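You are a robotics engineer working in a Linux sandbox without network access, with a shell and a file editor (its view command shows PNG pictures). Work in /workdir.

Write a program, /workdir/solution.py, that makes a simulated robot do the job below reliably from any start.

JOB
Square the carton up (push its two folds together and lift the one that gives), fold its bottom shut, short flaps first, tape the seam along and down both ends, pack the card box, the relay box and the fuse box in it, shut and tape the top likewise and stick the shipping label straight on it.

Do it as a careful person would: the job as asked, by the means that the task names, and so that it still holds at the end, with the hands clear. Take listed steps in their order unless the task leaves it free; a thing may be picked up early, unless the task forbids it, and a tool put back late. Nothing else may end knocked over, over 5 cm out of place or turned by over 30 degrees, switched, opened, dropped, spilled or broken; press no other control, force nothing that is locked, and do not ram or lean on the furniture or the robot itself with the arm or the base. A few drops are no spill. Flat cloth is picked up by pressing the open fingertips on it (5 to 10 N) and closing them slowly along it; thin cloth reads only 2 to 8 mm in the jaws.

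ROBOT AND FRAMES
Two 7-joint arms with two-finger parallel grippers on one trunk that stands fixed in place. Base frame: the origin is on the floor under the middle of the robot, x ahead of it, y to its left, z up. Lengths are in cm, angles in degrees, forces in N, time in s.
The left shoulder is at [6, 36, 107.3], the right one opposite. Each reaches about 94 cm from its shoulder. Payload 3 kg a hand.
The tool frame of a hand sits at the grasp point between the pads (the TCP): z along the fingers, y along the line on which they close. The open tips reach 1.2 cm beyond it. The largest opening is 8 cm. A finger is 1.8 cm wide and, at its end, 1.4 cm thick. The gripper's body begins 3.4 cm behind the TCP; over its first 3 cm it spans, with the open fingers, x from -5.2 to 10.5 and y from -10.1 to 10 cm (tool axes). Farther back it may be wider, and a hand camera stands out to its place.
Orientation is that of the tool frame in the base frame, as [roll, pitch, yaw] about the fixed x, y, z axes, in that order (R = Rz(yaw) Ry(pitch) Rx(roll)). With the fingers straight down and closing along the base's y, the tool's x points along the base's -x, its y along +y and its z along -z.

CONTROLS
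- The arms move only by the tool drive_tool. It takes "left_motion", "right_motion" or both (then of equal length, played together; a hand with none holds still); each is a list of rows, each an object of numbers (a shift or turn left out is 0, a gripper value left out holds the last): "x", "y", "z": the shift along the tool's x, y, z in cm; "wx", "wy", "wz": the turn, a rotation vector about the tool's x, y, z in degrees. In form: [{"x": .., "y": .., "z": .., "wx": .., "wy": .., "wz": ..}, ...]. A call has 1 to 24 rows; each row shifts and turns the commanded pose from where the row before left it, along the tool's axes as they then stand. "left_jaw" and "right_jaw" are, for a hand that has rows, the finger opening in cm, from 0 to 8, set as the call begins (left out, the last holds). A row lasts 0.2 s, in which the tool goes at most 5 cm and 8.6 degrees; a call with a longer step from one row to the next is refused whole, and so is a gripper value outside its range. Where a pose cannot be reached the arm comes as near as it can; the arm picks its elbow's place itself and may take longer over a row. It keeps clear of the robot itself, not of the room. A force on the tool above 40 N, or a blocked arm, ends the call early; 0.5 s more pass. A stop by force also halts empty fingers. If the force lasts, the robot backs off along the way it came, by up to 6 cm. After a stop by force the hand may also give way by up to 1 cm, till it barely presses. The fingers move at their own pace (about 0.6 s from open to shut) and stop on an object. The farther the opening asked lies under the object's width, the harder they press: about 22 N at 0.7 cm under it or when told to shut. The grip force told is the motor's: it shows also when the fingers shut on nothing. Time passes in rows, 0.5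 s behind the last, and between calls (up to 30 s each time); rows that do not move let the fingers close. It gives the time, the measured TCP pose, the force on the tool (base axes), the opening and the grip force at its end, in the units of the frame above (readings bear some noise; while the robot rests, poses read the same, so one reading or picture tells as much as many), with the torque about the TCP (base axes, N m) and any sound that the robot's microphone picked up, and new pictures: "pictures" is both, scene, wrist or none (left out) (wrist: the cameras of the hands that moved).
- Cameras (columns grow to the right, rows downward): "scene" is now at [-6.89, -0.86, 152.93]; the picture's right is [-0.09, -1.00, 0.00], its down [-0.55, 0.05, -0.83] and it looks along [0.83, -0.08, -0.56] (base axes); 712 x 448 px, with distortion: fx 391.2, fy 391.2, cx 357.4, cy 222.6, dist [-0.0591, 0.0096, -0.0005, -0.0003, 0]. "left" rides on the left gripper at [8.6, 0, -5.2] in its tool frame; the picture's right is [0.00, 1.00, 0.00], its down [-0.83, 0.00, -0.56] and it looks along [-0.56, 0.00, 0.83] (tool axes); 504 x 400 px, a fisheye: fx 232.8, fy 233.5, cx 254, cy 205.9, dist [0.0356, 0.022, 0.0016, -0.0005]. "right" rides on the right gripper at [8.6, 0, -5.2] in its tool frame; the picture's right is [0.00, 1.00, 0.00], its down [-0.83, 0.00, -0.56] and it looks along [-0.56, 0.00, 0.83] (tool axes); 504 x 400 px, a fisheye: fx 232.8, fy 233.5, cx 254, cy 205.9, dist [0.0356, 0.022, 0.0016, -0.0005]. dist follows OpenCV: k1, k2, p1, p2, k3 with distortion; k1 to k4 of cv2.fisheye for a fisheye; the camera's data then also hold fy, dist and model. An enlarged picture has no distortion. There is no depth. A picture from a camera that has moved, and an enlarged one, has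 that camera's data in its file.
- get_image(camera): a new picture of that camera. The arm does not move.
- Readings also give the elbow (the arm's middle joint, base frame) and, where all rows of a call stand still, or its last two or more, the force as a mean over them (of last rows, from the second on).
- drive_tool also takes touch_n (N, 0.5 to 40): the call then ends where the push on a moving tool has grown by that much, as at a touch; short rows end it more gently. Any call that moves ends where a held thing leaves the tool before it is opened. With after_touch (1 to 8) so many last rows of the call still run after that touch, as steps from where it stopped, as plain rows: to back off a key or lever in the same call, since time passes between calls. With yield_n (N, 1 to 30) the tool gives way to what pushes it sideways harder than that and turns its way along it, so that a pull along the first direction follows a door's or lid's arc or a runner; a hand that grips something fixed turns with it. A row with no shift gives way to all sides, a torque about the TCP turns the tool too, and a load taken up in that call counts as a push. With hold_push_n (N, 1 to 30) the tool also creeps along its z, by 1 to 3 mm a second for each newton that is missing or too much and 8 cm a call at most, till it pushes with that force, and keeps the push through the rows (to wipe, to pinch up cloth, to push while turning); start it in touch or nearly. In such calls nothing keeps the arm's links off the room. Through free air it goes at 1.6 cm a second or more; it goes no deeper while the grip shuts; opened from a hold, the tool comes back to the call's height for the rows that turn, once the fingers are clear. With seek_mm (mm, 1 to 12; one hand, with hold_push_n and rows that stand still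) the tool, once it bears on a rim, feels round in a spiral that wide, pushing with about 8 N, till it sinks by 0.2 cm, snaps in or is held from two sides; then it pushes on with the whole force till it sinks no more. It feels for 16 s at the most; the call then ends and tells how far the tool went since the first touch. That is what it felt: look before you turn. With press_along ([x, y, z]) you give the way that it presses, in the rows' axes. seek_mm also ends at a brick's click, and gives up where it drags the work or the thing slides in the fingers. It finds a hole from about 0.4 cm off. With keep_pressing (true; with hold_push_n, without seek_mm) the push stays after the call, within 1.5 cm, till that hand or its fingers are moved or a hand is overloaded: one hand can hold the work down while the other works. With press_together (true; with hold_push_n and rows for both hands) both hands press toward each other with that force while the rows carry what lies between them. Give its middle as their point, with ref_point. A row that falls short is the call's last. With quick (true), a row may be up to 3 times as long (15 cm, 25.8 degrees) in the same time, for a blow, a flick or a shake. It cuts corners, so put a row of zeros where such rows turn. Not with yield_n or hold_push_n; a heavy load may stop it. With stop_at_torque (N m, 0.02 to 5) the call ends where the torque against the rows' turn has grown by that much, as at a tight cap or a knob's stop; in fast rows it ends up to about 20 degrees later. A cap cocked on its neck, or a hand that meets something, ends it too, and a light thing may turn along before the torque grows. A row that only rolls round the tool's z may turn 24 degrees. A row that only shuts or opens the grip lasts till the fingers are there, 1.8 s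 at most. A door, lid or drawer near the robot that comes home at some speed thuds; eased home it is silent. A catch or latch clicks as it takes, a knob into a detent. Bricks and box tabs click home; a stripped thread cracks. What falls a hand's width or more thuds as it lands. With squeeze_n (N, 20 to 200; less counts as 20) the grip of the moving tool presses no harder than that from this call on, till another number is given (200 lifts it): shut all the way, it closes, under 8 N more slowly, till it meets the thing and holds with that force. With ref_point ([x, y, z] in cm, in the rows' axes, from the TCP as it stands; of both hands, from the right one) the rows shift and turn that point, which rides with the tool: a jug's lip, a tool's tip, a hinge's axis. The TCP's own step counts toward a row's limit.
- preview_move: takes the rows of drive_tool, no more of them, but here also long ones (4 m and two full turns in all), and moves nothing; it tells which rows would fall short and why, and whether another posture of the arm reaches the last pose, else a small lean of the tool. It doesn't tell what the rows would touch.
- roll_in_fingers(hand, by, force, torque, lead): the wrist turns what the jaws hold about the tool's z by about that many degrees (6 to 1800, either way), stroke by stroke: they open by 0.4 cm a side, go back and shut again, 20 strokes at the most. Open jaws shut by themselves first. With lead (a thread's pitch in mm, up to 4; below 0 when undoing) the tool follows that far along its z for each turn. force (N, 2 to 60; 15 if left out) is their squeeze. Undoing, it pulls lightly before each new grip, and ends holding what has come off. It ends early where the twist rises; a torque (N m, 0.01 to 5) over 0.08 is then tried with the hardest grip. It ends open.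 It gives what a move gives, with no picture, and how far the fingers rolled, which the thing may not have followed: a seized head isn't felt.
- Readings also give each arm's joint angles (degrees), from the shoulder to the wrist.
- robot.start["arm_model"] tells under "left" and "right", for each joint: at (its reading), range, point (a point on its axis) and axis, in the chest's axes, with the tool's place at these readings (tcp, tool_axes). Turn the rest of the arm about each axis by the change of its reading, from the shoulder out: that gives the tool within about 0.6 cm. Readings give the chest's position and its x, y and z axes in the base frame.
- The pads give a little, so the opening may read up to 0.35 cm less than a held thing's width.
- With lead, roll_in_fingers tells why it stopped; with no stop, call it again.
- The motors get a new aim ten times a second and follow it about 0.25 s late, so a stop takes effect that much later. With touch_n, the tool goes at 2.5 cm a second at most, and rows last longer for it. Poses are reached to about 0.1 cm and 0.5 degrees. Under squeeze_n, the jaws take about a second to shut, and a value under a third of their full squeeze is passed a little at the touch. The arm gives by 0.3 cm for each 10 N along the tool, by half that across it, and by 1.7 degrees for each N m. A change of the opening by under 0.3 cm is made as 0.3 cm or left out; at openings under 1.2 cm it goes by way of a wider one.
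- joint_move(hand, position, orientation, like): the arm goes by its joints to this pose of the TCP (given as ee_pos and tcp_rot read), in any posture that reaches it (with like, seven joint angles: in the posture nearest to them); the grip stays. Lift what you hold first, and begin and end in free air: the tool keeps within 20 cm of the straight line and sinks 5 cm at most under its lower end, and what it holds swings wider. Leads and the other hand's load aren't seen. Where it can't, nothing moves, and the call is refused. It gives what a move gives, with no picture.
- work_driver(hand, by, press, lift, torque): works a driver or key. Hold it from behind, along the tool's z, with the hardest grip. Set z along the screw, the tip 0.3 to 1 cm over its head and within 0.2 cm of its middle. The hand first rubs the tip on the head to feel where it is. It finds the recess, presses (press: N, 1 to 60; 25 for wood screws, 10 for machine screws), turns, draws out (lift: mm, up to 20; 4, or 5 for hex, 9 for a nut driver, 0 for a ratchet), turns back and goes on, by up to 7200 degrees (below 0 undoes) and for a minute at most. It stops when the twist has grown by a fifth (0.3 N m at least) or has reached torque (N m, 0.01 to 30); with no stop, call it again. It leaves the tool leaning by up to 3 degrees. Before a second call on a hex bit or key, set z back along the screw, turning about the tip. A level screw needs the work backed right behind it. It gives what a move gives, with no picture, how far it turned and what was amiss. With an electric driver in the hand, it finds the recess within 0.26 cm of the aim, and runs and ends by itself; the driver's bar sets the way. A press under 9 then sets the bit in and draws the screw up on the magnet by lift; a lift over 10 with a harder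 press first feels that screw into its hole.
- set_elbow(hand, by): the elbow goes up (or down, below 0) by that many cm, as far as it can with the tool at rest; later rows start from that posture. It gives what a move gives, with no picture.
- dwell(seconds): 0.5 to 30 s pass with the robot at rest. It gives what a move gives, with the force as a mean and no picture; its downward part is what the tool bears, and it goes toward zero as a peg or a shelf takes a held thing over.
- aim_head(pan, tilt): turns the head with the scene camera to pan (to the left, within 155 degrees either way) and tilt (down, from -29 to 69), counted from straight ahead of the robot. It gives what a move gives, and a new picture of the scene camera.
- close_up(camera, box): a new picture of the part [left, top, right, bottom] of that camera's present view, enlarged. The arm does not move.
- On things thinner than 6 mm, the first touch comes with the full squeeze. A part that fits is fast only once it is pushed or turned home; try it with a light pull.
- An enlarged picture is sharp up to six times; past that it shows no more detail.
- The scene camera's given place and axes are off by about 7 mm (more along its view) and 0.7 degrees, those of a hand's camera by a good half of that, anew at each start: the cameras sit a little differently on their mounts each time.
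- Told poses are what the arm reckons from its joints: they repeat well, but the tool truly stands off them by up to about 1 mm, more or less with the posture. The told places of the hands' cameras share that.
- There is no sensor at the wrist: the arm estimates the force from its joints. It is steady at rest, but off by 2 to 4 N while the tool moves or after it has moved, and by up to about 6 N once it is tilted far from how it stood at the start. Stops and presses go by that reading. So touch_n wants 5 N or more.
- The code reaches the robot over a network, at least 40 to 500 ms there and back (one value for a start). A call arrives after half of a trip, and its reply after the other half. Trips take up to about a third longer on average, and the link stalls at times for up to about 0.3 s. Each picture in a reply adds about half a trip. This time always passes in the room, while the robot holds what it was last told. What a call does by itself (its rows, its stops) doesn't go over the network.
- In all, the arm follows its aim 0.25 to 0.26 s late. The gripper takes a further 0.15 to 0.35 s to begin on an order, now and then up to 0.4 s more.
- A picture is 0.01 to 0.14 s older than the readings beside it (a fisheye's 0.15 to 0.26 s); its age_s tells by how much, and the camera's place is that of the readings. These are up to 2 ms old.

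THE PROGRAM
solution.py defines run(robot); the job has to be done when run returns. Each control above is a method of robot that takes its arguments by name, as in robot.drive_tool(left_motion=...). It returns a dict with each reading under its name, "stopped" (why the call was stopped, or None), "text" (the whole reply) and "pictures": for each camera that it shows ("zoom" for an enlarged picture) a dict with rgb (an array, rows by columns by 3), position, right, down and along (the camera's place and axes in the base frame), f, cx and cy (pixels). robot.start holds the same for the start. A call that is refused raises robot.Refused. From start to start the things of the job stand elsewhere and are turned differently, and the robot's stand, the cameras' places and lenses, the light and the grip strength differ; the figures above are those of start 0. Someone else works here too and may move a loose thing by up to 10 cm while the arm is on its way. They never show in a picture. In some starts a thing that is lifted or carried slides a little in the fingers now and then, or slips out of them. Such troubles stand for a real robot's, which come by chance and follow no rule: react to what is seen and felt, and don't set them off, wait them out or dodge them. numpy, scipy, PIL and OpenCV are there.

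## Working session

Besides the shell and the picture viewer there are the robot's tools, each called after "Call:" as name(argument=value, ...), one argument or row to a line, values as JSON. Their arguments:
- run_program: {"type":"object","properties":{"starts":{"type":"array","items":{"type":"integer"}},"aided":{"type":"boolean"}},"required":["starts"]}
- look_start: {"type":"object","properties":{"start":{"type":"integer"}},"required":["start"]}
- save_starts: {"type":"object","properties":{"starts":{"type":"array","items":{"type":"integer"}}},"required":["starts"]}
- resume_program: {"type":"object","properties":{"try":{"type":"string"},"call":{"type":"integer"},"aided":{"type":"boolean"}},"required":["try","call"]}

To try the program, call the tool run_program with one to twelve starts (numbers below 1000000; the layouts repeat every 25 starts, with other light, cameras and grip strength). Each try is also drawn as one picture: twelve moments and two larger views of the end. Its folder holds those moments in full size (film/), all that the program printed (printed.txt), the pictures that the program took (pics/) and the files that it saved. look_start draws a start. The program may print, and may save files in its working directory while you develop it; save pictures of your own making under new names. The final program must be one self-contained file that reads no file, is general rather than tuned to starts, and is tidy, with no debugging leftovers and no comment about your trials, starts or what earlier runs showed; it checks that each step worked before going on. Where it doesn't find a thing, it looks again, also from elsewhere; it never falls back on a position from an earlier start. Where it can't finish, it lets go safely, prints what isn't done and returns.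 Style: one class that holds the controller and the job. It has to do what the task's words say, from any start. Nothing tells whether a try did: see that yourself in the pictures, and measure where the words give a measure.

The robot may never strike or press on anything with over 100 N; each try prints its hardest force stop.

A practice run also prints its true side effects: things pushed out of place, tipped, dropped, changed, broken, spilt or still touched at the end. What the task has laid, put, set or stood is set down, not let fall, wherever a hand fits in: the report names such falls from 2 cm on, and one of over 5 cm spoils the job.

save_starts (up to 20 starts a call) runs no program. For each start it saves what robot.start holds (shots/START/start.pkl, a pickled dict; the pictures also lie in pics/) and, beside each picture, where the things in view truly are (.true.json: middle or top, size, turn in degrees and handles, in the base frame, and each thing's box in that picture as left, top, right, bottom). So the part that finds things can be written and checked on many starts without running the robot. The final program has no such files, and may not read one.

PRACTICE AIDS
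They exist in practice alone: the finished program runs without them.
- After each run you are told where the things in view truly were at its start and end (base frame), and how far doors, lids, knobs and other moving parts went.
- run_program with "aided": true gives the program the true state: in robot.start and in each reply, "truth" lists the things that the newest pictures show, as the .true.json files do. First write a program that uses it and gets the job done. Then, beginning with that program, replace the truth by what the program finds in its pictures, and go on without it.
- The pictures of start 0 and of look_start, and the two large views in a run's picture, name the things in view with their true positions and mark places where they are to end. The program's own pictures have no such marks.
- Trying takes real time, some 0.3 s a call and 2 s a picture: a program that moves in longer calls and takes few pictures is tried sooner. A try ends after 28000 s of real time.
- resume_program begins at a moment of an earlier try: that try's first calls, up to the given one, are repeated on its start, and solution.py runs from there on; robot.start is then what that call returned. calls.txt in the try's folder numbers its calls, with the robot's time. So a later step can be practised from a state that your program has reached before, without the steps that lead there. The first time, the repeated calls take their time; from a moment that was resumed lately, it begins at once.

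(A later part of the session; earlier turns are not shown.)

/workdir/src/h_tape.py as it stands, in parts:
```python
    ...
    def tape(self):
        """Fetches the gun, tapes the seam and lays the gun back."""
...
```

Call:
run_program(
  starts=[2,3,4,5,6,7,9,16,17,10,11,12],
  aided=true,
)

```text
start 2: the program ran to its end; ended at 1142 s after 652 calls; force stops 0; side effects: none; picture: runs/083_start2/film.png
truly, at the start (base frame, cm): carton middle [75.2, -18.3, 74.2], turned -106.0 degrees; card box middle [67.1, 0.8, 75.8], turned 3.0 degrees; carton inside top [70.9, -17.1, 82.8], turned -106.0 degrees; relay box middle [67.3, 8.5, 75.4], turned -4.0 degrees; fuse box middle [72.5, 20.1, 75.6], turned -163.0 degrees; shipping label middle [86.3, 7.1, 81.5], turned -77.0 degrees; carton back bottom flap middle [61.4, -32.0, 75.2], turned to 0.0 degrees (shut 90.0, open 0.0); carton right bottom flap middle [60.8, -35.5, 74.5], turned to -0.0 degrees (shut 90.0, open 0.0); carton front bottom flap middle [66.2, -15.7, 74.2], turned to 0.0 degrees (shut 90.0, open 0.0); carton left bottom flap middle [67.5, -12.4, 74.9], turned to 0.0 degrees (shut 90.0, open 0.0); carton back wall middle [70.4, -34.6, 75.2], turned to 178.0 degrees (shut 90.0, open 0.0); carton left wall middle [76.2, -15.0, 74.9], turned to 2.0 degrees (shut 90.0, open 0.0); label feeder middle [88.9, 7.7, 77.7], turned -77.0 degrees; carton back top flap middle [79.4, -37.3, 75.2], turned to 0.0 degrees (shut 90.0, open 0.0); carton front top flap middle [84.2, -21.0, 74.2], turned to 0.0 degrees (shut 90.0, open 0.0); carton left top flap middle [84.8, -17.5, 74.9], turned to 0.0 degrees (shut 90.0, open 0.0)
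truly, at the end (base frame, cm): carton middle [68.6, -11.4, 79.2], turned -6.0 degrees; shipping label middle [68.1, -15.5, 84.5], turned -98.0 degrees
truly, parts that move: carton back bottom flap turns from 90 (shut) to 0 (open) degrees: 0 at the start, -0.2 to 90.3 on the way, 90 at the end; carton right bottom flap turns from 90 (shut) to 0 (open) degrees: -0 at the start, -0 to 168.3 on the way, 89.7 at the end; carton front bottom flap turns from 90 (shut) to 0 (open) degrees: 0 at the start, 0 to 90.3 on the way, 90 at the end; carton left bottom flap turns from 90 (shut) to 0 (open) degrees: 0 at the start, 0 to 166.2 on the way, 89.7 at the end; carton back wall turns from 90 (shut) to 0 (open) degrees: 178 at the start, 46.9 to 178 on the way, 91.9 at the end; carton left wall turns from 90 (shut) to 0 (open) degrees: 2 at the start, 2 to 133.1 on the way, 88.1 at the end; carton back top flap turns from 90 (shut) to 0 (open) degrees: 0 at the start, -91.7 to 90.3 on the way, 89.9 at the end; carton front top flap turns from 90 (shut) to 0 (open) degrees: 0 at the start, -90.5 to 90.3 on the way, 90.2 at the end
Trouble: the flat carton does not come to its place
Trouble: stopped in row 20 (right hand): the held thing left the tool; the commanded pose is now the measured one
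end at stage 15

start 3: the program ran to its end; ended at 1043 s after 500 calls; force stops 0; side effects: none; picture: runs/083_start3/film.png
truly, at the start (base frame, cm): carton middle [73.8, -18.5, 74.2], turned -90.0 degrees; card box middle [68.3, 0.0, 75.8], turned 4.0 degrees; carton inside top [69.3, -18.5, 82.8], turned -90.0 degrees; relay box middle [67.3, 8.5, 75.4], turned -4.0 degrees; fuse box middle [59.5, 19.2, 75.6], turned 5.0 degrees; shipping label middle [86.8, 6.0, 81.5], turned -90.0 degrees; carton back bottom flap middle [64.4, -35.5, 75.2], turned to 0.0 degrees (shut 90.0, open 0.0); carton front bottom flap middle [64.4, -18.5, 74.2], turned to 0.0 degrees (shut 90.0, open 0.0); carton left bottom flap middle [64.8, -15.0, 74.9], turned to 0.0 degrees (shut 90.0, open 0.0); carton back wall middle [73.8, -35.5, 75.2], turned to 178.0 degrees (shut 90.0, open 0.0); carton right bottom flap middle [64.8, -39.0, 74.5], turned to -0.0 degrees (shut 90.0, open 0.0); carton left wall middle [73.8, -15.0, 74.9], turned to 2.0 degrees (shut 90.0, open 0.0); carton back top flap middle [83.2, -35.5, 75.2], turned to 0.0 degrees (shut 90.0, open 0.0); carton front top flap middle [83.2, -18.5, 74.2], turned to 0.0 degrees (shut 90.0, open 0.0); carton left top flap middle [82.8, -15.0, 74.9], turned to 0.0 degrees (shut 90.0, open 0.0)
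truly, at the end (base frame, cm): carton middle [68.6, -11.3, 79.2], turned -7.0 degrees; carton inside top [67.6, -19.9, 74.8], turned -7.0 degrees; shipping label middle [68.7, -15.8, 84.5], turned -98.0 degrees
truly, parts that move: carton back bottom flap turns from 90 (shut) to 0 (open) degrees: 0 at the start, -0.2 to 90.3 on the way, 90 at the end; carton front bottom flap turns from 90 (shut) to 0 (open) degrees: 0 at the start, 0 to 90.3 on the way, 90 at the end; carton left bottom flap turns from 90 (shut) to 0 (open) degrees: 0 at the start, 0 to 166.5 on the way, 89.7 at the end; carton back wall turns from 90 (shut) to 0 (open) degrees: 178 at the start, 46.5 to 178 on the way, 92.2 at the end; carton right bottom flap turns from 90 (shut) to 0 (open) degrees: -0 at the start, -0 to 169.2 on the way, 89.7 at the end; carton left wall turns from 90 (shut) to 0 (open) degrees: 2 at the start, 2 to 133.5 on the way, 87.8 at the end; carton back top flap turns from 90 (shut) to 0 (open) degrees: 0 at the start, -91.4 to 90.3 on the way, 90 at the end; carton front top flap turns from 90 (shut) to 0 (open) degrees: 0 at the start, -90.6 to 90.3 on the way, 90.2 at the end
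Trouble: stopped in row 5 (right hand): the held thing left the tool; the commanded pose is now the measured one
end at stage 15

start 4: the program ran to its end; ended at 1006 s after 567 calls; force stops 0; side effects: none; picture: runs/083_start4/film.png
truly, at the start (base frame, cm): carton middle [69.7, -19.7, 74.2], turned -75.0 degrees; card box middle [68.2, -1.7, 75.8], turned -2.0 degrees; carton inside top [65.4, -20.9, 82.8], turned -75.0 degrees; relay box middle [70.2, 13.7, 75.4], turned -9.0 degrees; fuse box middle [69.3, 24.4, 75.6], turned -81.0 degrees; shipping label middle [89.8, 4.4, 81.5], turned -118.0 degrees; carton back bottom flap middle [65.2, -38.6, 75.2], turned to 0.0 degrees (shut 90.0, open 0.0); carton front bottom flap middle [60.7, -22.2, 74.2], turned to 0.0 degrees (shut 90.0, open 0.0); carton left bottom flap middle [60.1, -18.7, 74.9], turned to 0.0 degrees (shut 90.0, open 0.0); carton back wall middle [74.2, -36.1, 75.2], turned to 178.0 degrees (shut 90.0, open 0.0); carton left wall middle [68.8, -16.3, 74.9], turned to 2.0 degrees (shut 90.0, open 0.0); carton back top flap middle [83.3, -33.6, 75.2], turned to 0.0 degrees (shut 90.0, open 0.0); carton front top flap middle [78.7, -17.2, 74.2], turned to 0.0 degrees (shut 90.0, open 0.0); carton left top flap middle [77.4, -14.0, 74.9], turned to 0.0 degrees (shut 90.0, open 0.0); label feeder middle [92.1, 3.2, 77.7], turned -118.0 degrees; red tape gun middle [80.8, -56.4, 76.9], turned 0.0 degrees
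truly, at the end (base frame, cm): carton middle [69.1, -11.6, 79.2], turned -6.0 degrees; carton inside top [68.2, -20.2, 74.8], turned -6.0 degrees; shipping label middle [68.9, -16.1, 84.5], turned -97.0 degrees
truly, parts that move: carton back bottom flap turns from 90 (shut) to 0 (open) degrees: 0 at the start, -0.2 to 90.3 on the way, 90 at the end; carton front bottom flap turns from 90 (shut) to 0 (open) degrees: 0 at the start, 0 to 90.3 on the way, 90 at the end; carton left bottom flap turns from 90 (shut) to 0 (open) degrees: 0 at the start, 0 to 162.5 on the way, 89.8 at the end; carton back wall turns from 90 (shut) to 0 (open) degrees: 178 at the start, 46.5 to 178 on the way, 90.6 at the end; carton left wall turns from 90 (shut) to 0 (open) degrees: 2 at the start, 2 to 133.5 on the way, 89.4 at the end; carton back top flap turns from 90 (shut) to 0 (open) degrees: 0 at the start, -91.5 to 90.3 on the way, 90 at the end; carton front top flap turns from 90 (shut) to 0 (open) degrees: 0 at the start, -90 to 90.3 on the way, 90.2 at the end; carton left top flap turns from 90 (shut) to 0 (open) degrees: 0 at the start, 0 to 126.6 on the way, 89.9 at the end
end at stage 15

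start 5: the program ran to its end; ended at 1023 s after 519 calls; force stops 0; side effects: none; picture: runs/083_start5/film.png
truly, at the start (base frame, cm): card box middle [66.8, 21.0, 75.8], turned -10.0 degrees; carton inside top [68.2, -12.3, 82.8], turned -107.0 degrees; relay box middle [70.1, 12.0, 75.4], turned 1.0 degrees; fuse box middle [92.4, 18.1, 75.6], turned -4.0 degrees; shipping label middle [89.2, 6.0, 81.5], turned -98.0 degrees; carton back wall middle [67.5, -29.9, 75.2], turned to 178.0 degrees (shut 90.0, open 0.0); carton back bottom flap middle [58.5, -27.2, 75.2], turned to 0.0 degrees (shut 90.0, open 0.0); carton right bottom flap middle [57.9, -30.6, 74.5], turned to -0.0 degrees (shut 90.0, open 0.0); carton back top flap middle [76.5, -32.6, 75.2], turned to 0.0 degrees (shut 90.0, open 0.0); carton front bottom flap middle [63.4, -10.9, 74.2], turned to 0.0 degrees (shut 90.0, open 0.0); carton left wall middle [73.4, -10.3, 74.9], turned to 2.0 degrees (shut 90.0, open 0.0); carton left bottom flap middle [64.8, -7.7, 74.9], turned to 0.0 degrees (shut 90.0, open 0.0); carton front top flap middle [81.4, -16.4, 74.2], turned to 0.0 degrees (shut 90.0, open 0.0); carton left top flap middle [82.0, -12.9, 74.9], turned to 0.0 degrees (shut 90.0, open 0.0); red tape gun middle [76.7, -56.0, 76.9], turned 9.0 degrees
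truly, at the end (base frame, cm): carton middle [69.2, -11.5, 79.2], turned -8.0 degrees; shipping label middle [89.2, 6.0, 81.5], turned -98.0 degrees
truly, parts that move: carton back wall turns from 90 (shut) to 0 (open) degrees: 178 at the start, 46.1 to 178 on the way, 91.6 at the end; carton back bottom flap turns from 90 (shut) to 0 (open) degrees: 0 at the start, -0.1 to 90.3 on the way, 90.1 at the end; carton right bottom flap turns from 90 (shut) to 0 (open) degrees: -0 at the start, -0 to 163.3 on the way, 89.8 at the end; carton back top flap turns from 90 (shut) to 0 (open) degrees: 0 at the start, -90.7 to 90.3 on the way, 90.1 at the end; carton front bottom flap turns from 90 (shut) to 0 (open) degrees: 0 at the start, 0 to 90.3 on the way, 90.1 at the end; carton left wall turns from 90 (shut) to 0 (open) degrees: 2 at the start, 2 to 133.9 on the way, 88.4 at the end; carton left bottom flap turns from 90 (shut) to 0 (open) degrees: 0 at the start, 0 to 170.5 on the way, 89.8 at the end; carton front top flap turns from 90 (shut) to 0 (open) degrees: 0 at the start, -90.6 to 90.3 on the way, 90.3 at the end
Trouble: stopped in row 8 (right hand): the held thing left the tool; the commanded pose is now the measured one
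Trouble: the gun is not to be seen
Trouble: the gun is not to be seen
FAILED tape the top RuntimeError('given up') [('work', 1490)]
end at stage 12

start 6: the program ran to its end; ended at 1106 s after 514 calls; force stops 1, the hardest at 40 N; side effects: none; picture: runs/083_start6/film.png
truly, at the start (base frame, cm): carton middle [66.1, -23.3, 74.2], turned -87.0 degrees; card box middle [70.3, -0.7, 75.8], turned 2.0 degrees; carton inside top [61.6, -23.5, 82.8], turned -87.0 degrees; relay box middle [67.5, 24.6, 75.4], turned -122.0 degrees; fuse box middle [62.8, 9.2, 75.6], turned -171.0 degrees; shipping label middle [88.3, 2.1, 81.5], turned -55.0 degrees; carton back bottom flap middle [57.7, -40.7, 75.2], turned to 0.0 degrees (shut 90.0, open 0.0); carton back wall middle [67.0, -40.2, 75.2], turned to 178.0 degrees (shut 90.0, open 0.0); carton front bottom flap middle [56.7, -23.8, 74.2], turned to 0.0 degrees (shut 90.0, open 0.0); carton left bottom flap middle [56.9, -20.3, 74.9], turned to 0.0 degrees (shut 90.0, open 0.0); carton left wall middle [65.9, -19.8, 74.9], turned to 2.0 degrees (shut 90.0, open 0.0); carton back top flap middle [76.4, -39.7, 75.2], turned to 0.0 degrees (shut 90.0, open 0.0); carton front top flap middle [75.5, -22.7, 74.2], turned to 0.0 degrees (shut 90.0, open 0.0); carton left top flap middle [74.9, -19.3, 74.9], turned to 0.0 degrees (shut 90.0, open 0.0); label feeder middle [90.5, 3.6, 77.7], turned -55.0 degrees
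truly, at the end (base frame, cm): carton middle [68.5, -11.1, 79.2], turned -6.0 degrees; shipping label middle [68.4, -15.6, 84.5], turned -97.0 degrees
truly, parts that move: carton back bottom flap turns from 90 (shut) to 0 (open) degrees: 0 at the start, -0.2 to 90.3 on the way, 90 at the end; carton back wall turns from 90 (shut) to 0 (open) degrees: 178 at the start, 46.4 to 178 on the way, 90.6 at the end; carton front bottom flap turns from 90 (shut) to 0 (open) degrees: 0 at the start, 0 to 90.3 on the way, 90 at the end; carton left bottom flap turns from 90 (shut) to 0 (open) degrees: 0 at the start, 0 to 167.8 on the way, 89.7 at the end; carton left wall turns from 90 (shut) to 0 (open) degrees: 2 at the start, 2 to 133.6 on the way, 89.4 at the end; carton back top flap turns from 90 (shut) to 0 (open) degrees: 0 at the start, -92 to 90.3 on the way, 89.9 at the end; carton front top flap turns from 90 (shut) to 0 (open) degrees: 0 at the start, -90.7 to 90.3 on the way, 90.2 at the end; carton left top flap turns from 90 (shut) to 0 (open) degrees: 0 at the start, -2.2 to 128.7 on the way, 89.9 at the end
end at stage 15

start 7: the program ran to its end; ended at 939 s after 531 calls; force stops 0; side effects: none; picture: runs/083_start7/film.png
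truly, at the start (base frame, cm): carton middle [72.5, -16.7, 74.2], turned -73.0 degrees; card box middle [65.2, 4.4, 75.8], turned 12.0 degrees; carton inside top [68.2, -18.0, 82.8], turned -73.0 degrees; relay box middle [74.1, 13.3, 75.4], turned 2.0 degrees; fuse box middle [74.3, 27.4, 75.6], turned 69.0 degrees; shipping label middle [85.8, 13.7, 81.5], turned -101.0 degrees; carton front bottom flap middle [63.5, -19.4, 74.2], turned to 0.0 degrees (shut 90.0, open 0.0); carton left bottom flap middle [62.8, -16.0, 74.9], turned to 0.0 degrees (shut 90.0, open 0.0); carton back bottom flap middle [68.4, -35.7, 75.2], turned to 0.0 degrees (shut 90.0, open 0.0); carton left wall middle [71.5, -13.4, 74.9], turned to 2.0 degrees (shut 90.0, open 0.0); carton back wall middle [77.4, -33.0, 75.2], turned to 178.0 degrees (shut 90.0, open 0.0); carton left top flap middle [80.1, -10.8, 74.9], turned to 0.0 degrees (shut 90.0, open 0.0); carton front top flap middle [81.5, -14.0, 74.2], turned to 0.0 degrees (shut 90.0, open 0.0); label feeder middle [88.3, 13.2, 77.7], turned -101.0 degrees; carton back top flap middle [86.4, -30.3, 75.2], turned to 0.0 degrees (shut 90.0, open 0.0); red tape gun middle [78.3, -54.3, 76.9], turned 32.0 degrees
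truly, at the end (base frame, cm): carton middle [68.7, -11.3, 79.2], turned -6.0 degrees; shipping label middle [68.9, -15.8, 84.5], turned -97.0 degrees
truly, parts that move: carton front bottom flap turns from 90 (shut) to 0 (open) degrees: 0 at the start, 0 to 90.3 on the way, 90 at the end; carton left bottom flap turns from 90 (shut) to 0 (open) degrees: 0 at the start, 0 to 165.4 on the way, 89.8 at the end; carton back bottom flap turns from 90 (shut) to 0 (open) degrees: 0 at the start, -0.2 to 90.3 on the way, 90 at the end; carton left wall turns from 90 (shut) to 0 (open) degrees: 2 at the start, 2 to 133.9 on the way, 88.2 at the end; carton back wall turns from 90 (shut) to 0 (open) degrees: 178 at the start, 46.1 to 178 on the way, 91.8 at the end; carton left top flap turns from 90 (shut) to 0 (open) degrees: 0 at the start, 0 to 125.9 on the way, 89.9 at the end; carton front top flap turns from 90 (shut) to 0 (open) degrees: 0 at the start, -90.2 to 90.3 on the way, 90.2 at the end; carton back top flap turns from 90 (shut) to 0 (open) degrees: 0 at the start, -91.4 to 90.3 on the way, 89.9 at the end
end at stage 15

start 9: the program ran to its end; ended at 1040 s after 540 calls; force stops 0; side effects: none; picture: runs/083_start9/film.png
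truly, at the start (base frame, cm): carton middle [73.8, -28.5, 74.2], turned -90.0 degrees; card box middle [77.2, -8.1, 75.8], turned 92.0 degrees; carton inside top [69.3, -28.5, 82.8], turned -90.0 degrees; relay box middle [82.1, 9.9, 75.4], turned -93.0 degrees; fuse box middle [64.1, 5.9, 75.6], turned -100.0 degrees; shipping label middle [86.8, -4.0, 81.5], turned -90.0 degrees; carton left bottom flap middle [64.8, -25.0, 74.9], turned to 0.0 degrees (shut 90.0, open 0.0); carton front bottom flap middle [64.4, -28.5, 74.2], turned to 0.0 degrees (shut 90.0, open 0.0); carton back bottom flap middle [64.4, -45.5, 75.2], turned to 0.0 degrees (shut 90.0, open 0.0); carton right bottom flap middle [64.8, -49.0, 74.5], turned to -0.0 degrees (shut 90.0, open 0.0); carton left wall middle [73.8, -25.0, 74.9], turned to 2.0 degrees (shut 90.0, open 0.0); carton back wall middle [73.8, -45.5, 75.2], turned to 178.0 degrees (shut 90.0, open 0.0); carton left top flap middle [82.8, -25.0, 74.9], turned to 0.0 degrees (shut 90.0, open 0.0); carton front top flap middle [83.2, -28.5, 74.2], turned to 0.0 degrees (shut 90.0, open 0.0)
truly, at the end (base frame, cm): carton middle [68.8, -11.3, 79.2], turned -7.0 degrees; shipping label middle [68.5, -15.7, 84.5], turned -97.0 degrees
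truly, parts that move: carton left bottom flap turns from 90 (shut) to 0 (open) degrees: 0 at the start, 0 to 168.6 on the way, 89.7 at the end; carton front bottom flap turns from 90 (shut) to 0 (open) degrees: 0 at the start, 0 to 90.3 on the way, 90 at the end; carton back bottom flap turns from 90 (shut) to 0 (open) degrees: 0 at the start, 0 to 90.3 on the way, 90 at the end; carton right bottom flap turns from 90 (shut) to 0 (open) degrees: -0 at the start, -0 to 166.3 on the way, 89.7 at the end; carton left wall turns from 90 (shut) to 0 (open) degrees: 2 at the start, 2 to 134.2 on the way, 90.5 at the end; carton back wall turns from 90 (shut) to 0 (open) degrees: 178 at the start, 45.8 to 178 on the way, 89.5 at the end; carton left top flap turns from 90 (shut) to 0 (open) degrees: 0 at the start, -1.6 to 126.2 on the way, 89.9 at the end; carton front top flap turns from 90 (shut) to 0 (open) degrees: 0 at the start, -91 to 90.3 on the way, 90.2 at the end
end at stage 15

start 16: the program ran to its end; ended at 1013 s after 531 calls; force stops 0; side effects: none; picture: runs/083_start16/film.png
truly, at the start (base frame, cm): carton middle [69.7, -27.0, 74.2], turned -82.0 degrees; card box middle [69.3, 1.6, 75.8], turned -50.0 degrees; carton inside top [65.3, -27.6, 82.8], turned -82.0 degrees; relay box middle [84.8, 20.2, 75.4], turned 153.0 degrees; fuse box middle [67.5, 18.3, 75.6], turned 85.0 degrees; shipping label middle [88.6, -2.7, 81.5], turned -89.0 degrees; carton left bottom flap middle [60.3, -24.8, 74.9], turned to 0.0 degrees (shut 90.0, open 0.0); carton front bottom flap middle [60.4, -28.3, 74.2], turned to 0.0 degrees (shut 90.0, open 0.0); carton back bottom flap middle [62.8, -45.2, 75.2], turned to 0.0 degrees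 (shut 90.0, open 0.0); carton left wall middle [69.2, -23.5, 74.9], turned to 2.0 degrees (shut 90.0, open 0.0); carton back wall middle [72.1, -43.8, 75.2], turned to 178.0 degrees (shut 90.0, open 0.0)
truly, at the end (base frame, cm): carton middle [71.2, -11.5, 79.2], turned -11.0 degrees; shipping label middle [88.6, -2.7, 81.5], turned -89.0 degrees
truly, parts that move: carton left bottom flap turns from 90 (shut) to 0 (open) degrees: 0 at the start, 0 to 171.6 on the way, 89.8 at the end; carton front bottom flap turns from 90 (shut) to 0 (open) degrees: 0 at the start, 0 to 90.3 on the way, 90 at the end; carton back bottom flap turns from 90 (shut) to 0 (open) degrees: 0 at the start, 0 to 90.1 on the way, 90 at the end; carton left wall turns from 90 (shut) to 0 (open) degrees: 2 at the start, 2 to 133.5 on the way, 89.1 at the end; carton back wall turns from 90 (shut) to 0 (open) degrees: 178 at the start, 46.5 to 178 on the way, 90.9 at the end; carton back top flap turns from 90 (shut) to 0 (open) degrees: 0 at the start, -90.2 to 90.2 on the way, 90.2 at the end; carton front top flap turns from 90 (shut) to 0 (open) degrees: 0 at the start, -90.6 to 90.1 on the way, 90.1 at the end; carton left top flap turns from 90 (shut) to 0 (open) degrees: 0 at the start, 0 to 125.7 on the way, 89.9 at the end
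Trouble: the left hand fell short
Trouble: the left hand fell short
Trouble: the left hand fell short
FAILED tape the top RuntimeError('given up') [('work', 1490)]
end at stage 12

start 17: the program ran to its end; ended at 1005 s after 549 calls; force stops 0; side effects: none; picture: runs/083_start17/film.png
truly, at the start (base frame, cm): carton middle [71.1, -27.7, 74.2], turned -94.0 degrees; card box middle [71.6, -7.2, 75.8], turned 0.0 degrees; carton inside top [66.7, -27.4, 82.8], turned -94.0 degrees; relay box middle [63.1, 1.8, 75.4], turned -10.0 degrees; fuse box middle [76.8, 16.9, 75.6], turned -41.0 degrees; shipping label middle [85.8, -2.3, 81.5], turned -89.0 degrees; carton back bottom flap middle [60.6, -44.0, 75.2], turned to 0.0 degrees (shut 90.0, open 0.0); carton front bottom flap middle [61.8, -27.1, 74.2], turned to 0.0 degrees (shut 90.0, open 0.0); carton left bottom flap middle [62.4, -23.6, 74.9], turned to 0.0 degrees (shut 90.0, open 0.0); carton right bottom flap middle [60.8, -47.6, 74.5], turned to -0.0 degrees (shut 90.0, open 0.0); carton back wall middle [70.0, -44.7, 75.2], turned to 178.0 degrees (shut 90.0, open 0.0); carton left wall middle [71.4, -24.2, 74.9], turned to 2.0 degrees (shut 90.0, open 0.0); carton back top flap middle [79.4, -45.3, 75.2], turned to 0.0 degrees (shut 90.0, open 0.0); carton front top flap middle [80.5, -28.3, 74.2], turned to 0.0 degrees (shut 90.0, open 0.0); carton left top flap middle [80.3, -24.8, 74.9], turned to 0.0 degrees (shut 90.0, open 0.0); label feeder middle [88.4, -2.2, 77.7], turned -89.0 degrees
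truly, at the end (base frame, cm): carton middle [68.8, -11.5, 79.2], turned -6.0 degrees; shipping label middle [68.1, -15.9, 84.5], turned -97.0 degrees
truly, parts that move: carton back bottom flap turns from 90 (shut) to 0 (open) degrees: 0 at the start, 0 to 90.3 on the way, 90 at the end; carton front bottom flap turns from 90 (shut) to 0 (open) degrees: 0 at the start, 0 to 90.3 on the way, 90 at the end; carton left bottom flap turns from 90 (shut) to 0 (open) degrees: 0 at the start, 0 to 164.4 on the way, 89.8 at the end; carton right bottom flap turns from 90 (shut) to 0 (open) degrees: -0 at the start, -0 to 169.9 on the way, 89.7 at the end; carton back wall turns from 90 (shut) to 0 (open) degrees: 178 at the start, 46.3 to 178 on the way, 89.5 at the end; carton left wall turns from 90 (shut) to 0 (open) degrees: 2 at the start, 2 to 133.7 on the way, 90.5 at the end; carton back top flap turns from 90 (shut) to 0 (open) degrees: 0 at the start, -91.2 to 90.3 on the way, 89.8 at the end; carton front top flap turns from 90 (shut) to 0 (open) degrees: 0 at the start, -90 to 90.3 on the way, 90 at the end
Trouble: stopped in row 12 (right hand): the held thing left the tool; the commanded pose is now the measured one
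end at stage 15

start 10: the program ran to its end; ended at 978 s after 488 calls; force stops 0; side effects: none; picture: runs/083_start10/film.png
truly, at the start (base frame, cm): carton middle [73.8, -13.5, 74.2], turned -90.0 degrees; card box middle [68.3, 5.0, 75.8], turned 4.0 degrees; carton inside top [69.3, -13.5, 82.8], turned -90.0 degrees; relay box middle [65.6, 23.7, 75.4], turned 89.0 degrees; fuse box middle [79.4, 20.5, 75.6], turned 2.0 degrees; shipping label middle [86.8, 11.0, 81.5], turned -90.0 degrees; carton back bottom flap middle [64.4, -30.5, 75.2], turned to 0.0 degrees (shut 90.0, open 0.0); carton right bottom flap middle [64.8, -34.0, 74.5], turned to -0.0 degrees (shut 90.0, open 0.0); carton back wall middle [73.8, -30.5, 75.2], turned to 178.0 degrees (shut 90.0, open 0.0); carton front bottom flap middle [64.4, -13.5, 74.2], turned to 0.0 degrees (shut 90.0, open 0.0); carton left bottom flap middle [64.8, -10.0, 74.9], turned to 0.0 degrees (shut 90.0, open 0.0); carton left wall middle [73.8, -10.0, 74.9], turned to 2.0 degrees (shut 90.0, open 0.0); carton back top flap middle [83.2, -30.5, 75.2], turned to 0.0 degrees (shut 90.0, open 0.0); carton front top flap middle [83.2, -13.5, 74.2], turned to 0.0 degrees (shut 90.0, open 0.0); carton left top flap middle [82.8, -10.0, 74.9], turned to 0.0 degrees (shut 90.0, open 0.0); red tape gun middle [75.7, -55.6, 76.9], turned 10.0 degrees
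truly, at the end (base frame, cm): carton middle [69.1, -11.5, 79.2], turned -6.0 degrees; carton inside top [68.1, -20.1, 74.8], turned -6.0 degrees; shipping label middle [68.9, -15.8, 84.5], turned -96.0 degrees
truly, parts that move: carton back bottom flap turns from 90 (shut) to 0 (open) degrees: 0 at the start, -0.2 to 90.3 on the way, 90 at the end; carton right bottom flap turns from 90 (shut) to 0 (open) degrees: -0 at the start, -0 to 166.6 on the way, 89.7 at the end; carton back wall turns from 90 (shut) to 0 (open) degrees: 178 at the start, 45.6 to 178 on the way, 90.1 at the end; carton front bottom flap turns from 90 (shut) to 0 (open) degrees: 0 at the start, 0 to 90.3 on the way, 90 at the end; carton left bottom flap turns from 90 (shut) to 0 (open) degrees: 0 at the start, 0 to 166.6 on the way, 89.8 at the end; carton left wall turns from 90 (shut) to 0 (open) degrees: 2 at the start, 2 to 134.4 on the way, 89.9 at the end; carton back top flap turns from 90 (shut) to 0 (open) degrees: 0 at the start, -90.2 to 90.3 on the way, 90.1 at the end; carton front top flap turns from 90 (shut) to 0 (open) degrees: 0 at the start, -91.3 to 90.3 on the way, 90.2 at the end
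end at stage 15

start 11: the program ran to its end; ended at 1027 s after 495 calls; force stops 0; side effects: none; picture: runs/083_start11/film.png
truly, at the start (base frame, cm): carton middle [66.0, -19.9, 74.2], turned -87.0 degrees; card box middle [71.7, 1.1, 75.8], turned 16.0 degrees; carton inside top [61.5, -20.1, 82.8], turned -87.0 degrees; relay box middle [68.7, 9.7, 75.4], turned 0.0 degrees; fuse box middle [68.4, 19.5, 75.6], turned -36.0 degrees; shipping label middle [89.2, 9.4, 81.5], turned -70.0 degrees; carton left bottom flap middle [56.8, -16.8, 74.9], turned to 0.0 degrees (shut 90.0, open 0.0); carton front bottom flap middle [56.6, -20.4, 74.2], turned to 0.0 degrees (shut 90.0, open 0.0); carton back bottom flap middle [57.4, -37.3, 75.2], turned to 0.0 degrees (shut 90.0, open 0.0); carton left wall middle [65.8, -16.4, 74.9], turned to 2.0 degrees (shut 90.0, open 0.0); carton back wall middle [66.8, -36.9, 75.2], turned to 178.0 degrees (shut 90.0, open 0.0); carton left top flap middle [74.8, -16.0, 74.9], turned to 0.0 degrees (shut 90.0, open 0.0); carton front top flap middle [75.4, -19.5, 74.2], turned to 0.0 degrees (shut 90.0, open 0.0); carton back top flap middle [76.2, -36.5, 75.2], turned to 0.0 degrees (shut 90.0, open 0.0); label feeder middle [91.7, 10.3, 77.7], turned -70.0 degrees
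truly, at the end (base frame, cm): carton middle [69.5, -11.7, 79.2], turned -8.0 degrees; shipping label middle [68.6, -16.1, 84.5], turned -97.0 degrees
truly, parts that move: carton left bottom flap turns from 90 (shut) to 0 (open) degrees: 0 at the start, 0 to 160.1 on the way, 89.8 at the end; carton front bottom flap turns from 90 (shut) to 0 (open) degrees: 0 at the start, 0 to 90.3 on the way, 90 at the end; carton back bottom flap turns from 90 (shut) to 0 (open) degrees: 0 at the start, 0 to 90.3 on the way, 90 at the end; carton left wall turns from 90 (shut) to 0 (open) degrees: 2 at the start, 2 to 134.1 on the way, 88.9 at the end; carton back wall turns from 90 (shut) to 0 (open) degrees: 178 at the start, 45.9 to 178 on the way, 91.1 at the end; carton left top flap turns from 90 (shut) to 0 (open) degrees: 0 at the start, 0 to 124.3 on the way, 89.9 at the end; carton front top flap turns from 90 (shut) to 0 (open) degrees: 0 at the start, -90.5 to 90.3 on the way, 90.2 at the end; carton back top flap turns from 90 (shut) to 0 (open) degrees: 0 at the start, -90.9 to 90.3 on the way, 90 at the end
end at stage 15

start 12: the program ran to its end; ended at 944 s after 521 calls; force stops 0; side effects: none; picture: runs/083_start12/film.png
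truly, at the start (base frame, cm): carton middle [73.8, -18.5, 74.2], turned -90.0 degrees; card box middle [68.3, 0.0, 75.8], turned 4.0 degrees; carton inside top [69.3, -18.5, 82.8], turned -90.0 degrees; relay box middle [62.1, 16.6, 75.4], turned 14.0 degrees; fuse box middle [76.8, 23.3, 75.6], turned -42.0 degrees; shipping label middle [86.8, 6.0, 81.5], turned -90.0 degrees; carton back bottom flap middle [64.4, -35.5, 75.2], turned to 0.0 degrees (shut 90.0, open 0.0); carton front bottom flap middle [64.4, -18.5, 74.2], turned to 0.0 degrees (shut 90.0, open 0.0); carton right bottom flap middle [64.8, -39.0, 74.5], turned to -0.0 degrees (shut 90.0, open 0.0); carton left bottom flap middle [64.8, -15.0, 74.9], turned to 0.0 degrees (shut 90.0, open 0.0); carton back wall middle [73.8, -35.5, 75.2], turned to 178.0 degrees (shut 90.0, open 0.0); carton left wall middle [73.8, -15.0, 74.9], turned to 2.0 degrees (shut 90.0, open 0.0); label feeder middle [89.4, 6.0, 77.7], turned -90.0 degrees; carton back top flap middle [83.2, -35.5, 75.2], turned to 0.0 degrees (shut 90.0, open 0.0); carton front top flap middle [83.2, -18.5, 74.2], turned to 0.0 degrees (shut 90.0, open 0.0)
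truly, at the end (base frame, cm): carton middle [68.7, -11.5, 79.2], turned -7.0 degrees; carton inside top [67.7, -20.1, 74.8], turned -7.0 degrees; shipping label middle [68.3, -15.8, 84.5], turned -97.0 degrees
truly, parts that move: carton back bottom flap turns from 90 (shut) to 0 (open) degrees: 0 at the start, -0.1 to 90.3 on the way, 90 at the end; carton front bottom flap turns from 90 (shut) to 0 (open) degrees: 0 at the start, 0 to 90.3 on the way, 90 at the end; carton right bottom flap turns from 90 (shut) to 0 (open) degrees: -0 at the start, -0 to 169.3 on the way, 89.7 at the end; carton left bottom flap turns from 90 (shut) to 0 (open) degrees: 0 at the start, 0 to 165.7 on the way, 89.8 at the end; carton back wall turns from 90 (shut) to 0 (open) degrees: 178 at the start, 46.8 to 178 on the way, 91.9 at the end; carton left wall turns from 90 (shut) to 0 (open) degrees: 2 at the start, 2 to 133.2 on the way, 88.1 at the end; carton back top flap turns from 90 (shut) to 0 (open) degrees: 0 at the start, -90.9 to 90.3 on the way, 90.1 at the end; carton front top flap turns from 90 (shut) to 0 (open) degrees: 0 at the start, -90.7 to 90.3 on the way, 90.2 at the end
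end at stage 15
```

```bash
cd /workdir
for d in runs/083_*; do echo "--- $d"; grep "slid\|raised\|Trouble\|leant\|limit\|out of reach" $d/dev.txt | cut -c1-210; done
```

```text
--- runs/083_start10
--- runs/083_start11
   slid #359 relay box [-1.  -0.5  3.3] ['traced1485', 'pack_boxes1263', 'pack1240']
   slid #359 fuse box [ 1.1  0.7 -3.3] ['traced1485', 'pack_boxes1263', 'pack1240']
--- runs/083_start12
--- runs/083_start16
   slid #197 red tape gun [ 0.3 -0.   0.3] ['traced1485', 'tape1125', 'lay_tape1163']
   slid #202 red tape gun [ 0.2  0.4 -0.2] ['tape1125', 'lay_tape1167', 'roll1150']
   slid #206 red tape gun [-0.5 -0.4  0.1] ['tape1125', 'lay_tape1173', 'roll1150']
   slid #424 red tape gun [ 0.3 -0.1  0.4] ['traced1485', 'tape1125', 'lay_tape1163']
   slid #430 red tape gun [ 0.1  0.4 -0.1] ['tape1125', 'lay_tape1168', 'roll1150']
   slid #432 red tape gun [-0.3 -0.4  0.1] ['tape1125', 'lay_tape1174', 'press650']
  #437 lay_tape:1176<tape:1125 ['left hand out of reach, approached as far as the arm can: row 11 (row 11: the arm is stretched; short by 0.6 cm and 1.0 degrees)']
  #438 lay_tape:1177<tape:1125 ['left hand out of reach, approached as far as the arm can: row 3 (row 3: the arm is stretched; short by 1.0 cm and 0.0 degrees)']
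   raised #444 [('traced', 1485), ('tape', 1125), ('lay_tape', 1177), ('move', 583)]
Trouble: the left hand fell short
   slid #464 red tape gun [0.4 0.1 0.2] ['tape1125', 'lay_tape1164', 'roll1150']
  #475 lay_tape:1176<tape:1125 ['left hand out of reach, approached as far as the arm can: row 11 (row 11: the arm is stretched; short by 0.7 cm and 2.0 degrees)']
  #476 lay_tape:1177<tape:1125 ['left hand out of reach, approached as far as the arm can: row 2 (row 2: the arm is stretched; short by 0.8 cm and 0.0 degrees)']
   slid #480 red tape gun [-0.5 -0.1 -0.1] ['traced1485', 'tape1128', 'lay_gun_back1142']
   raised #482 [('traced', 1485), ('tape', 1125), ('lay_tape', 1177), ('move', 583)]
Trouble: the left hand fell short
   slid #502 red tape gun [0.4 0.  0.3] ['tape1125', 'lay_tape1164', 'roll1150']
   slid #508 red tape gun [ 0.   0.5 -0.1] ['tape1125', 'lay_tape1167', 'roll1150']
   slid #510 red tape gun [-0.4 -0.5  0. ] ['tape1125', 'lay_tape1173', 'roll1150']
  #517 lay_tape:1176<tape:1125 ['left hand out of reach, approached as far as the arm can: row 11 (row 11: the arm is stretched; short by 0.6 cm and 1.0 degrees)']
  #518 lay_tape:1177<tape:1125 ['left hand out of reach, approached as far as the arm can: row 2 (row 2: the arm is stretched; short by 0.9 cm and 0.0 degrees)']
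   raised #524 [('traced', 1485), ('tape', 1125), ('lay_tape', 1177), ('move', 583)]
Trouble: the left hand fell short
--- runs/083_start17
   slid #345 relay box [-0.9 -0.6  3.2] ['traced1485', 'pack_boxes1263', 'pack1240']
   slid #345 fuse box [ 0.9  0.6 -3.2] ['traced1485', 'pack_boxes1263', 'pack1240']
   raised #434 [('traced', 1485), ('tape', 1128), ('lay_gun_back', 1141), ('move', 585)]
Trouble: stopped in row 12 (right hand): the held thing left the tool; the commanded pose is now the measured one
--- runs/083_start2
   raised #143 [('traced', 1485), ('square_up', 989), ('prepare_flat', 973)]
Trouble: the flat carton does not come to its place
   raised #319 [('traced', 1485), ('tape', 1128), ('lay_gun_back', 1141), ('move', 585)]
Trouble: stopped in row 20 (right hand): the held thing left the tool; the commanded pose is now the measured one
  #448 pack_boxes:1259<traced:1485 ['the right forearm leant on something, up to 17 N']
  #449 lift:594<pack_boxes:1260 ['the right forearm leant on something, up to 13 N']
   slid #458 relay box [-1.4 -0.1  1.5] ['pack1230', 'shift921', 'carry903']
--- runs/083_start3
  #308 pack_boxes:1259<traced:1485 ['the right forearm leant on something, up to 10 N']
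  #309 lift:594<pack_boxes:1260 ['the right forearm leant on something, up to 11 N']
   raised #317 [('traced', 1485), ('pack_boxes', 1263), ('pack', 1238), ('move', 585)]
Trouble: stopped in row 5 (right hand): the held thing left the tool; the commanded pose is now the measured one
   slid #360 relay box [-1.  -0.6  3.3] ['traced1485', 'pack_boxes1263', 'pack1240']
   slid #360 fuse box [ 1.1  0.7 -3.3] ['traced1485', 'pack_boxes1263', 'pack1240']
--- runs/083_start4
   slid #426 relay box [-1.  -0.6  3.2] ['traced1485', 'pack_boxes1263', 'pack1240']
   slid #426 fuse box [ 1.   0.6 -3.2] ['traced1485', 'pack_boxes1263', 'pack1240']
--- runs/083_start5
   slid #361 relay box [-0.9 -0.6  3.3] ['traced1485', 'pack_boxes1263', 'pack1240']
   slid #361 fuse box [ 0.9  0.6 -3.3] ['traced1485', 'pack_boxes1263', 'pack1240']
   raised #449 [('traced', 1485), ('tape', 1128), ('lay_gun_back', 1141), ('move', 585)]
Trouble: stopped in row 8 (right hand): the held thing left the tool; the commanded pose is now the measured one
   raised #482 [('tape', 1123), ('grip_gun', 1096), ('approach', 760), ('stayed', 747), ('find', 740)]
Trouble: the gun is not to be seen
   raised #514 [('tape', 1123), ('grip_gun', 1096), ('approach', 760), ('stayed', 747), ('find', 740)]
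Trouble: the gun is not to be seen
--- runs/083_start6
  #106 square_up:999<traced:1485 stopped in row 11 (right hand): the force on the tool passed its limit at 40 N (the readings are from after th
  #317 pack_boxes:1259<traced:1485 ['the right forearm leant on something, up to 14 N']
  #318 lift:594<pack_boxes:1260 ['the right forearm leant on something, up to 11 N']
--- runs/083_start7
   slid #226 red tape gun [ 0.1  0.5 -0.1] ['tape1125', 'lay_tape1167', 'roll1150']
   slid #230 red tape gun [-0.5 -0.5 -0.1] ['tape1125', 'lay_tape1173', 'roll1150']
   slid #386 relay box [-1.3 -0.9  4.3] ['traced1485', 'pack_boxes1263', 'pack1239']
   slid #386 fuse box [ 1.3  0.8 -4.3] ['traced1485', 'pack_boxes1263', 'pack1239']
   slid #387 relay box [-0.9 -0.7  3.1] ['traced1485', 'pack_boxes1263', 'pack1240']
   slid #387 fuse box [ 1.   0.6 -3.1] ['traced1485', 'pack_boxes1263', 'pack1240']
   slid #457 red tape gun [-0.   0.6 -0.1] ['tape1125', 'lay_tape1167', 'roll1150']
   slid #459 red tape gun [-0.5 -0.6  0.1] ['tape1125', 'lay_tape1173', 'roll1150']
--- runs/083_start9
  #324 pack_boxes:1259<traced:1485 ['the right forearm leant on something, up to 13 N']
  #325 lift:594<pack_boxes:1260 ['the right forearm leant on something, up to 14 N']
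```

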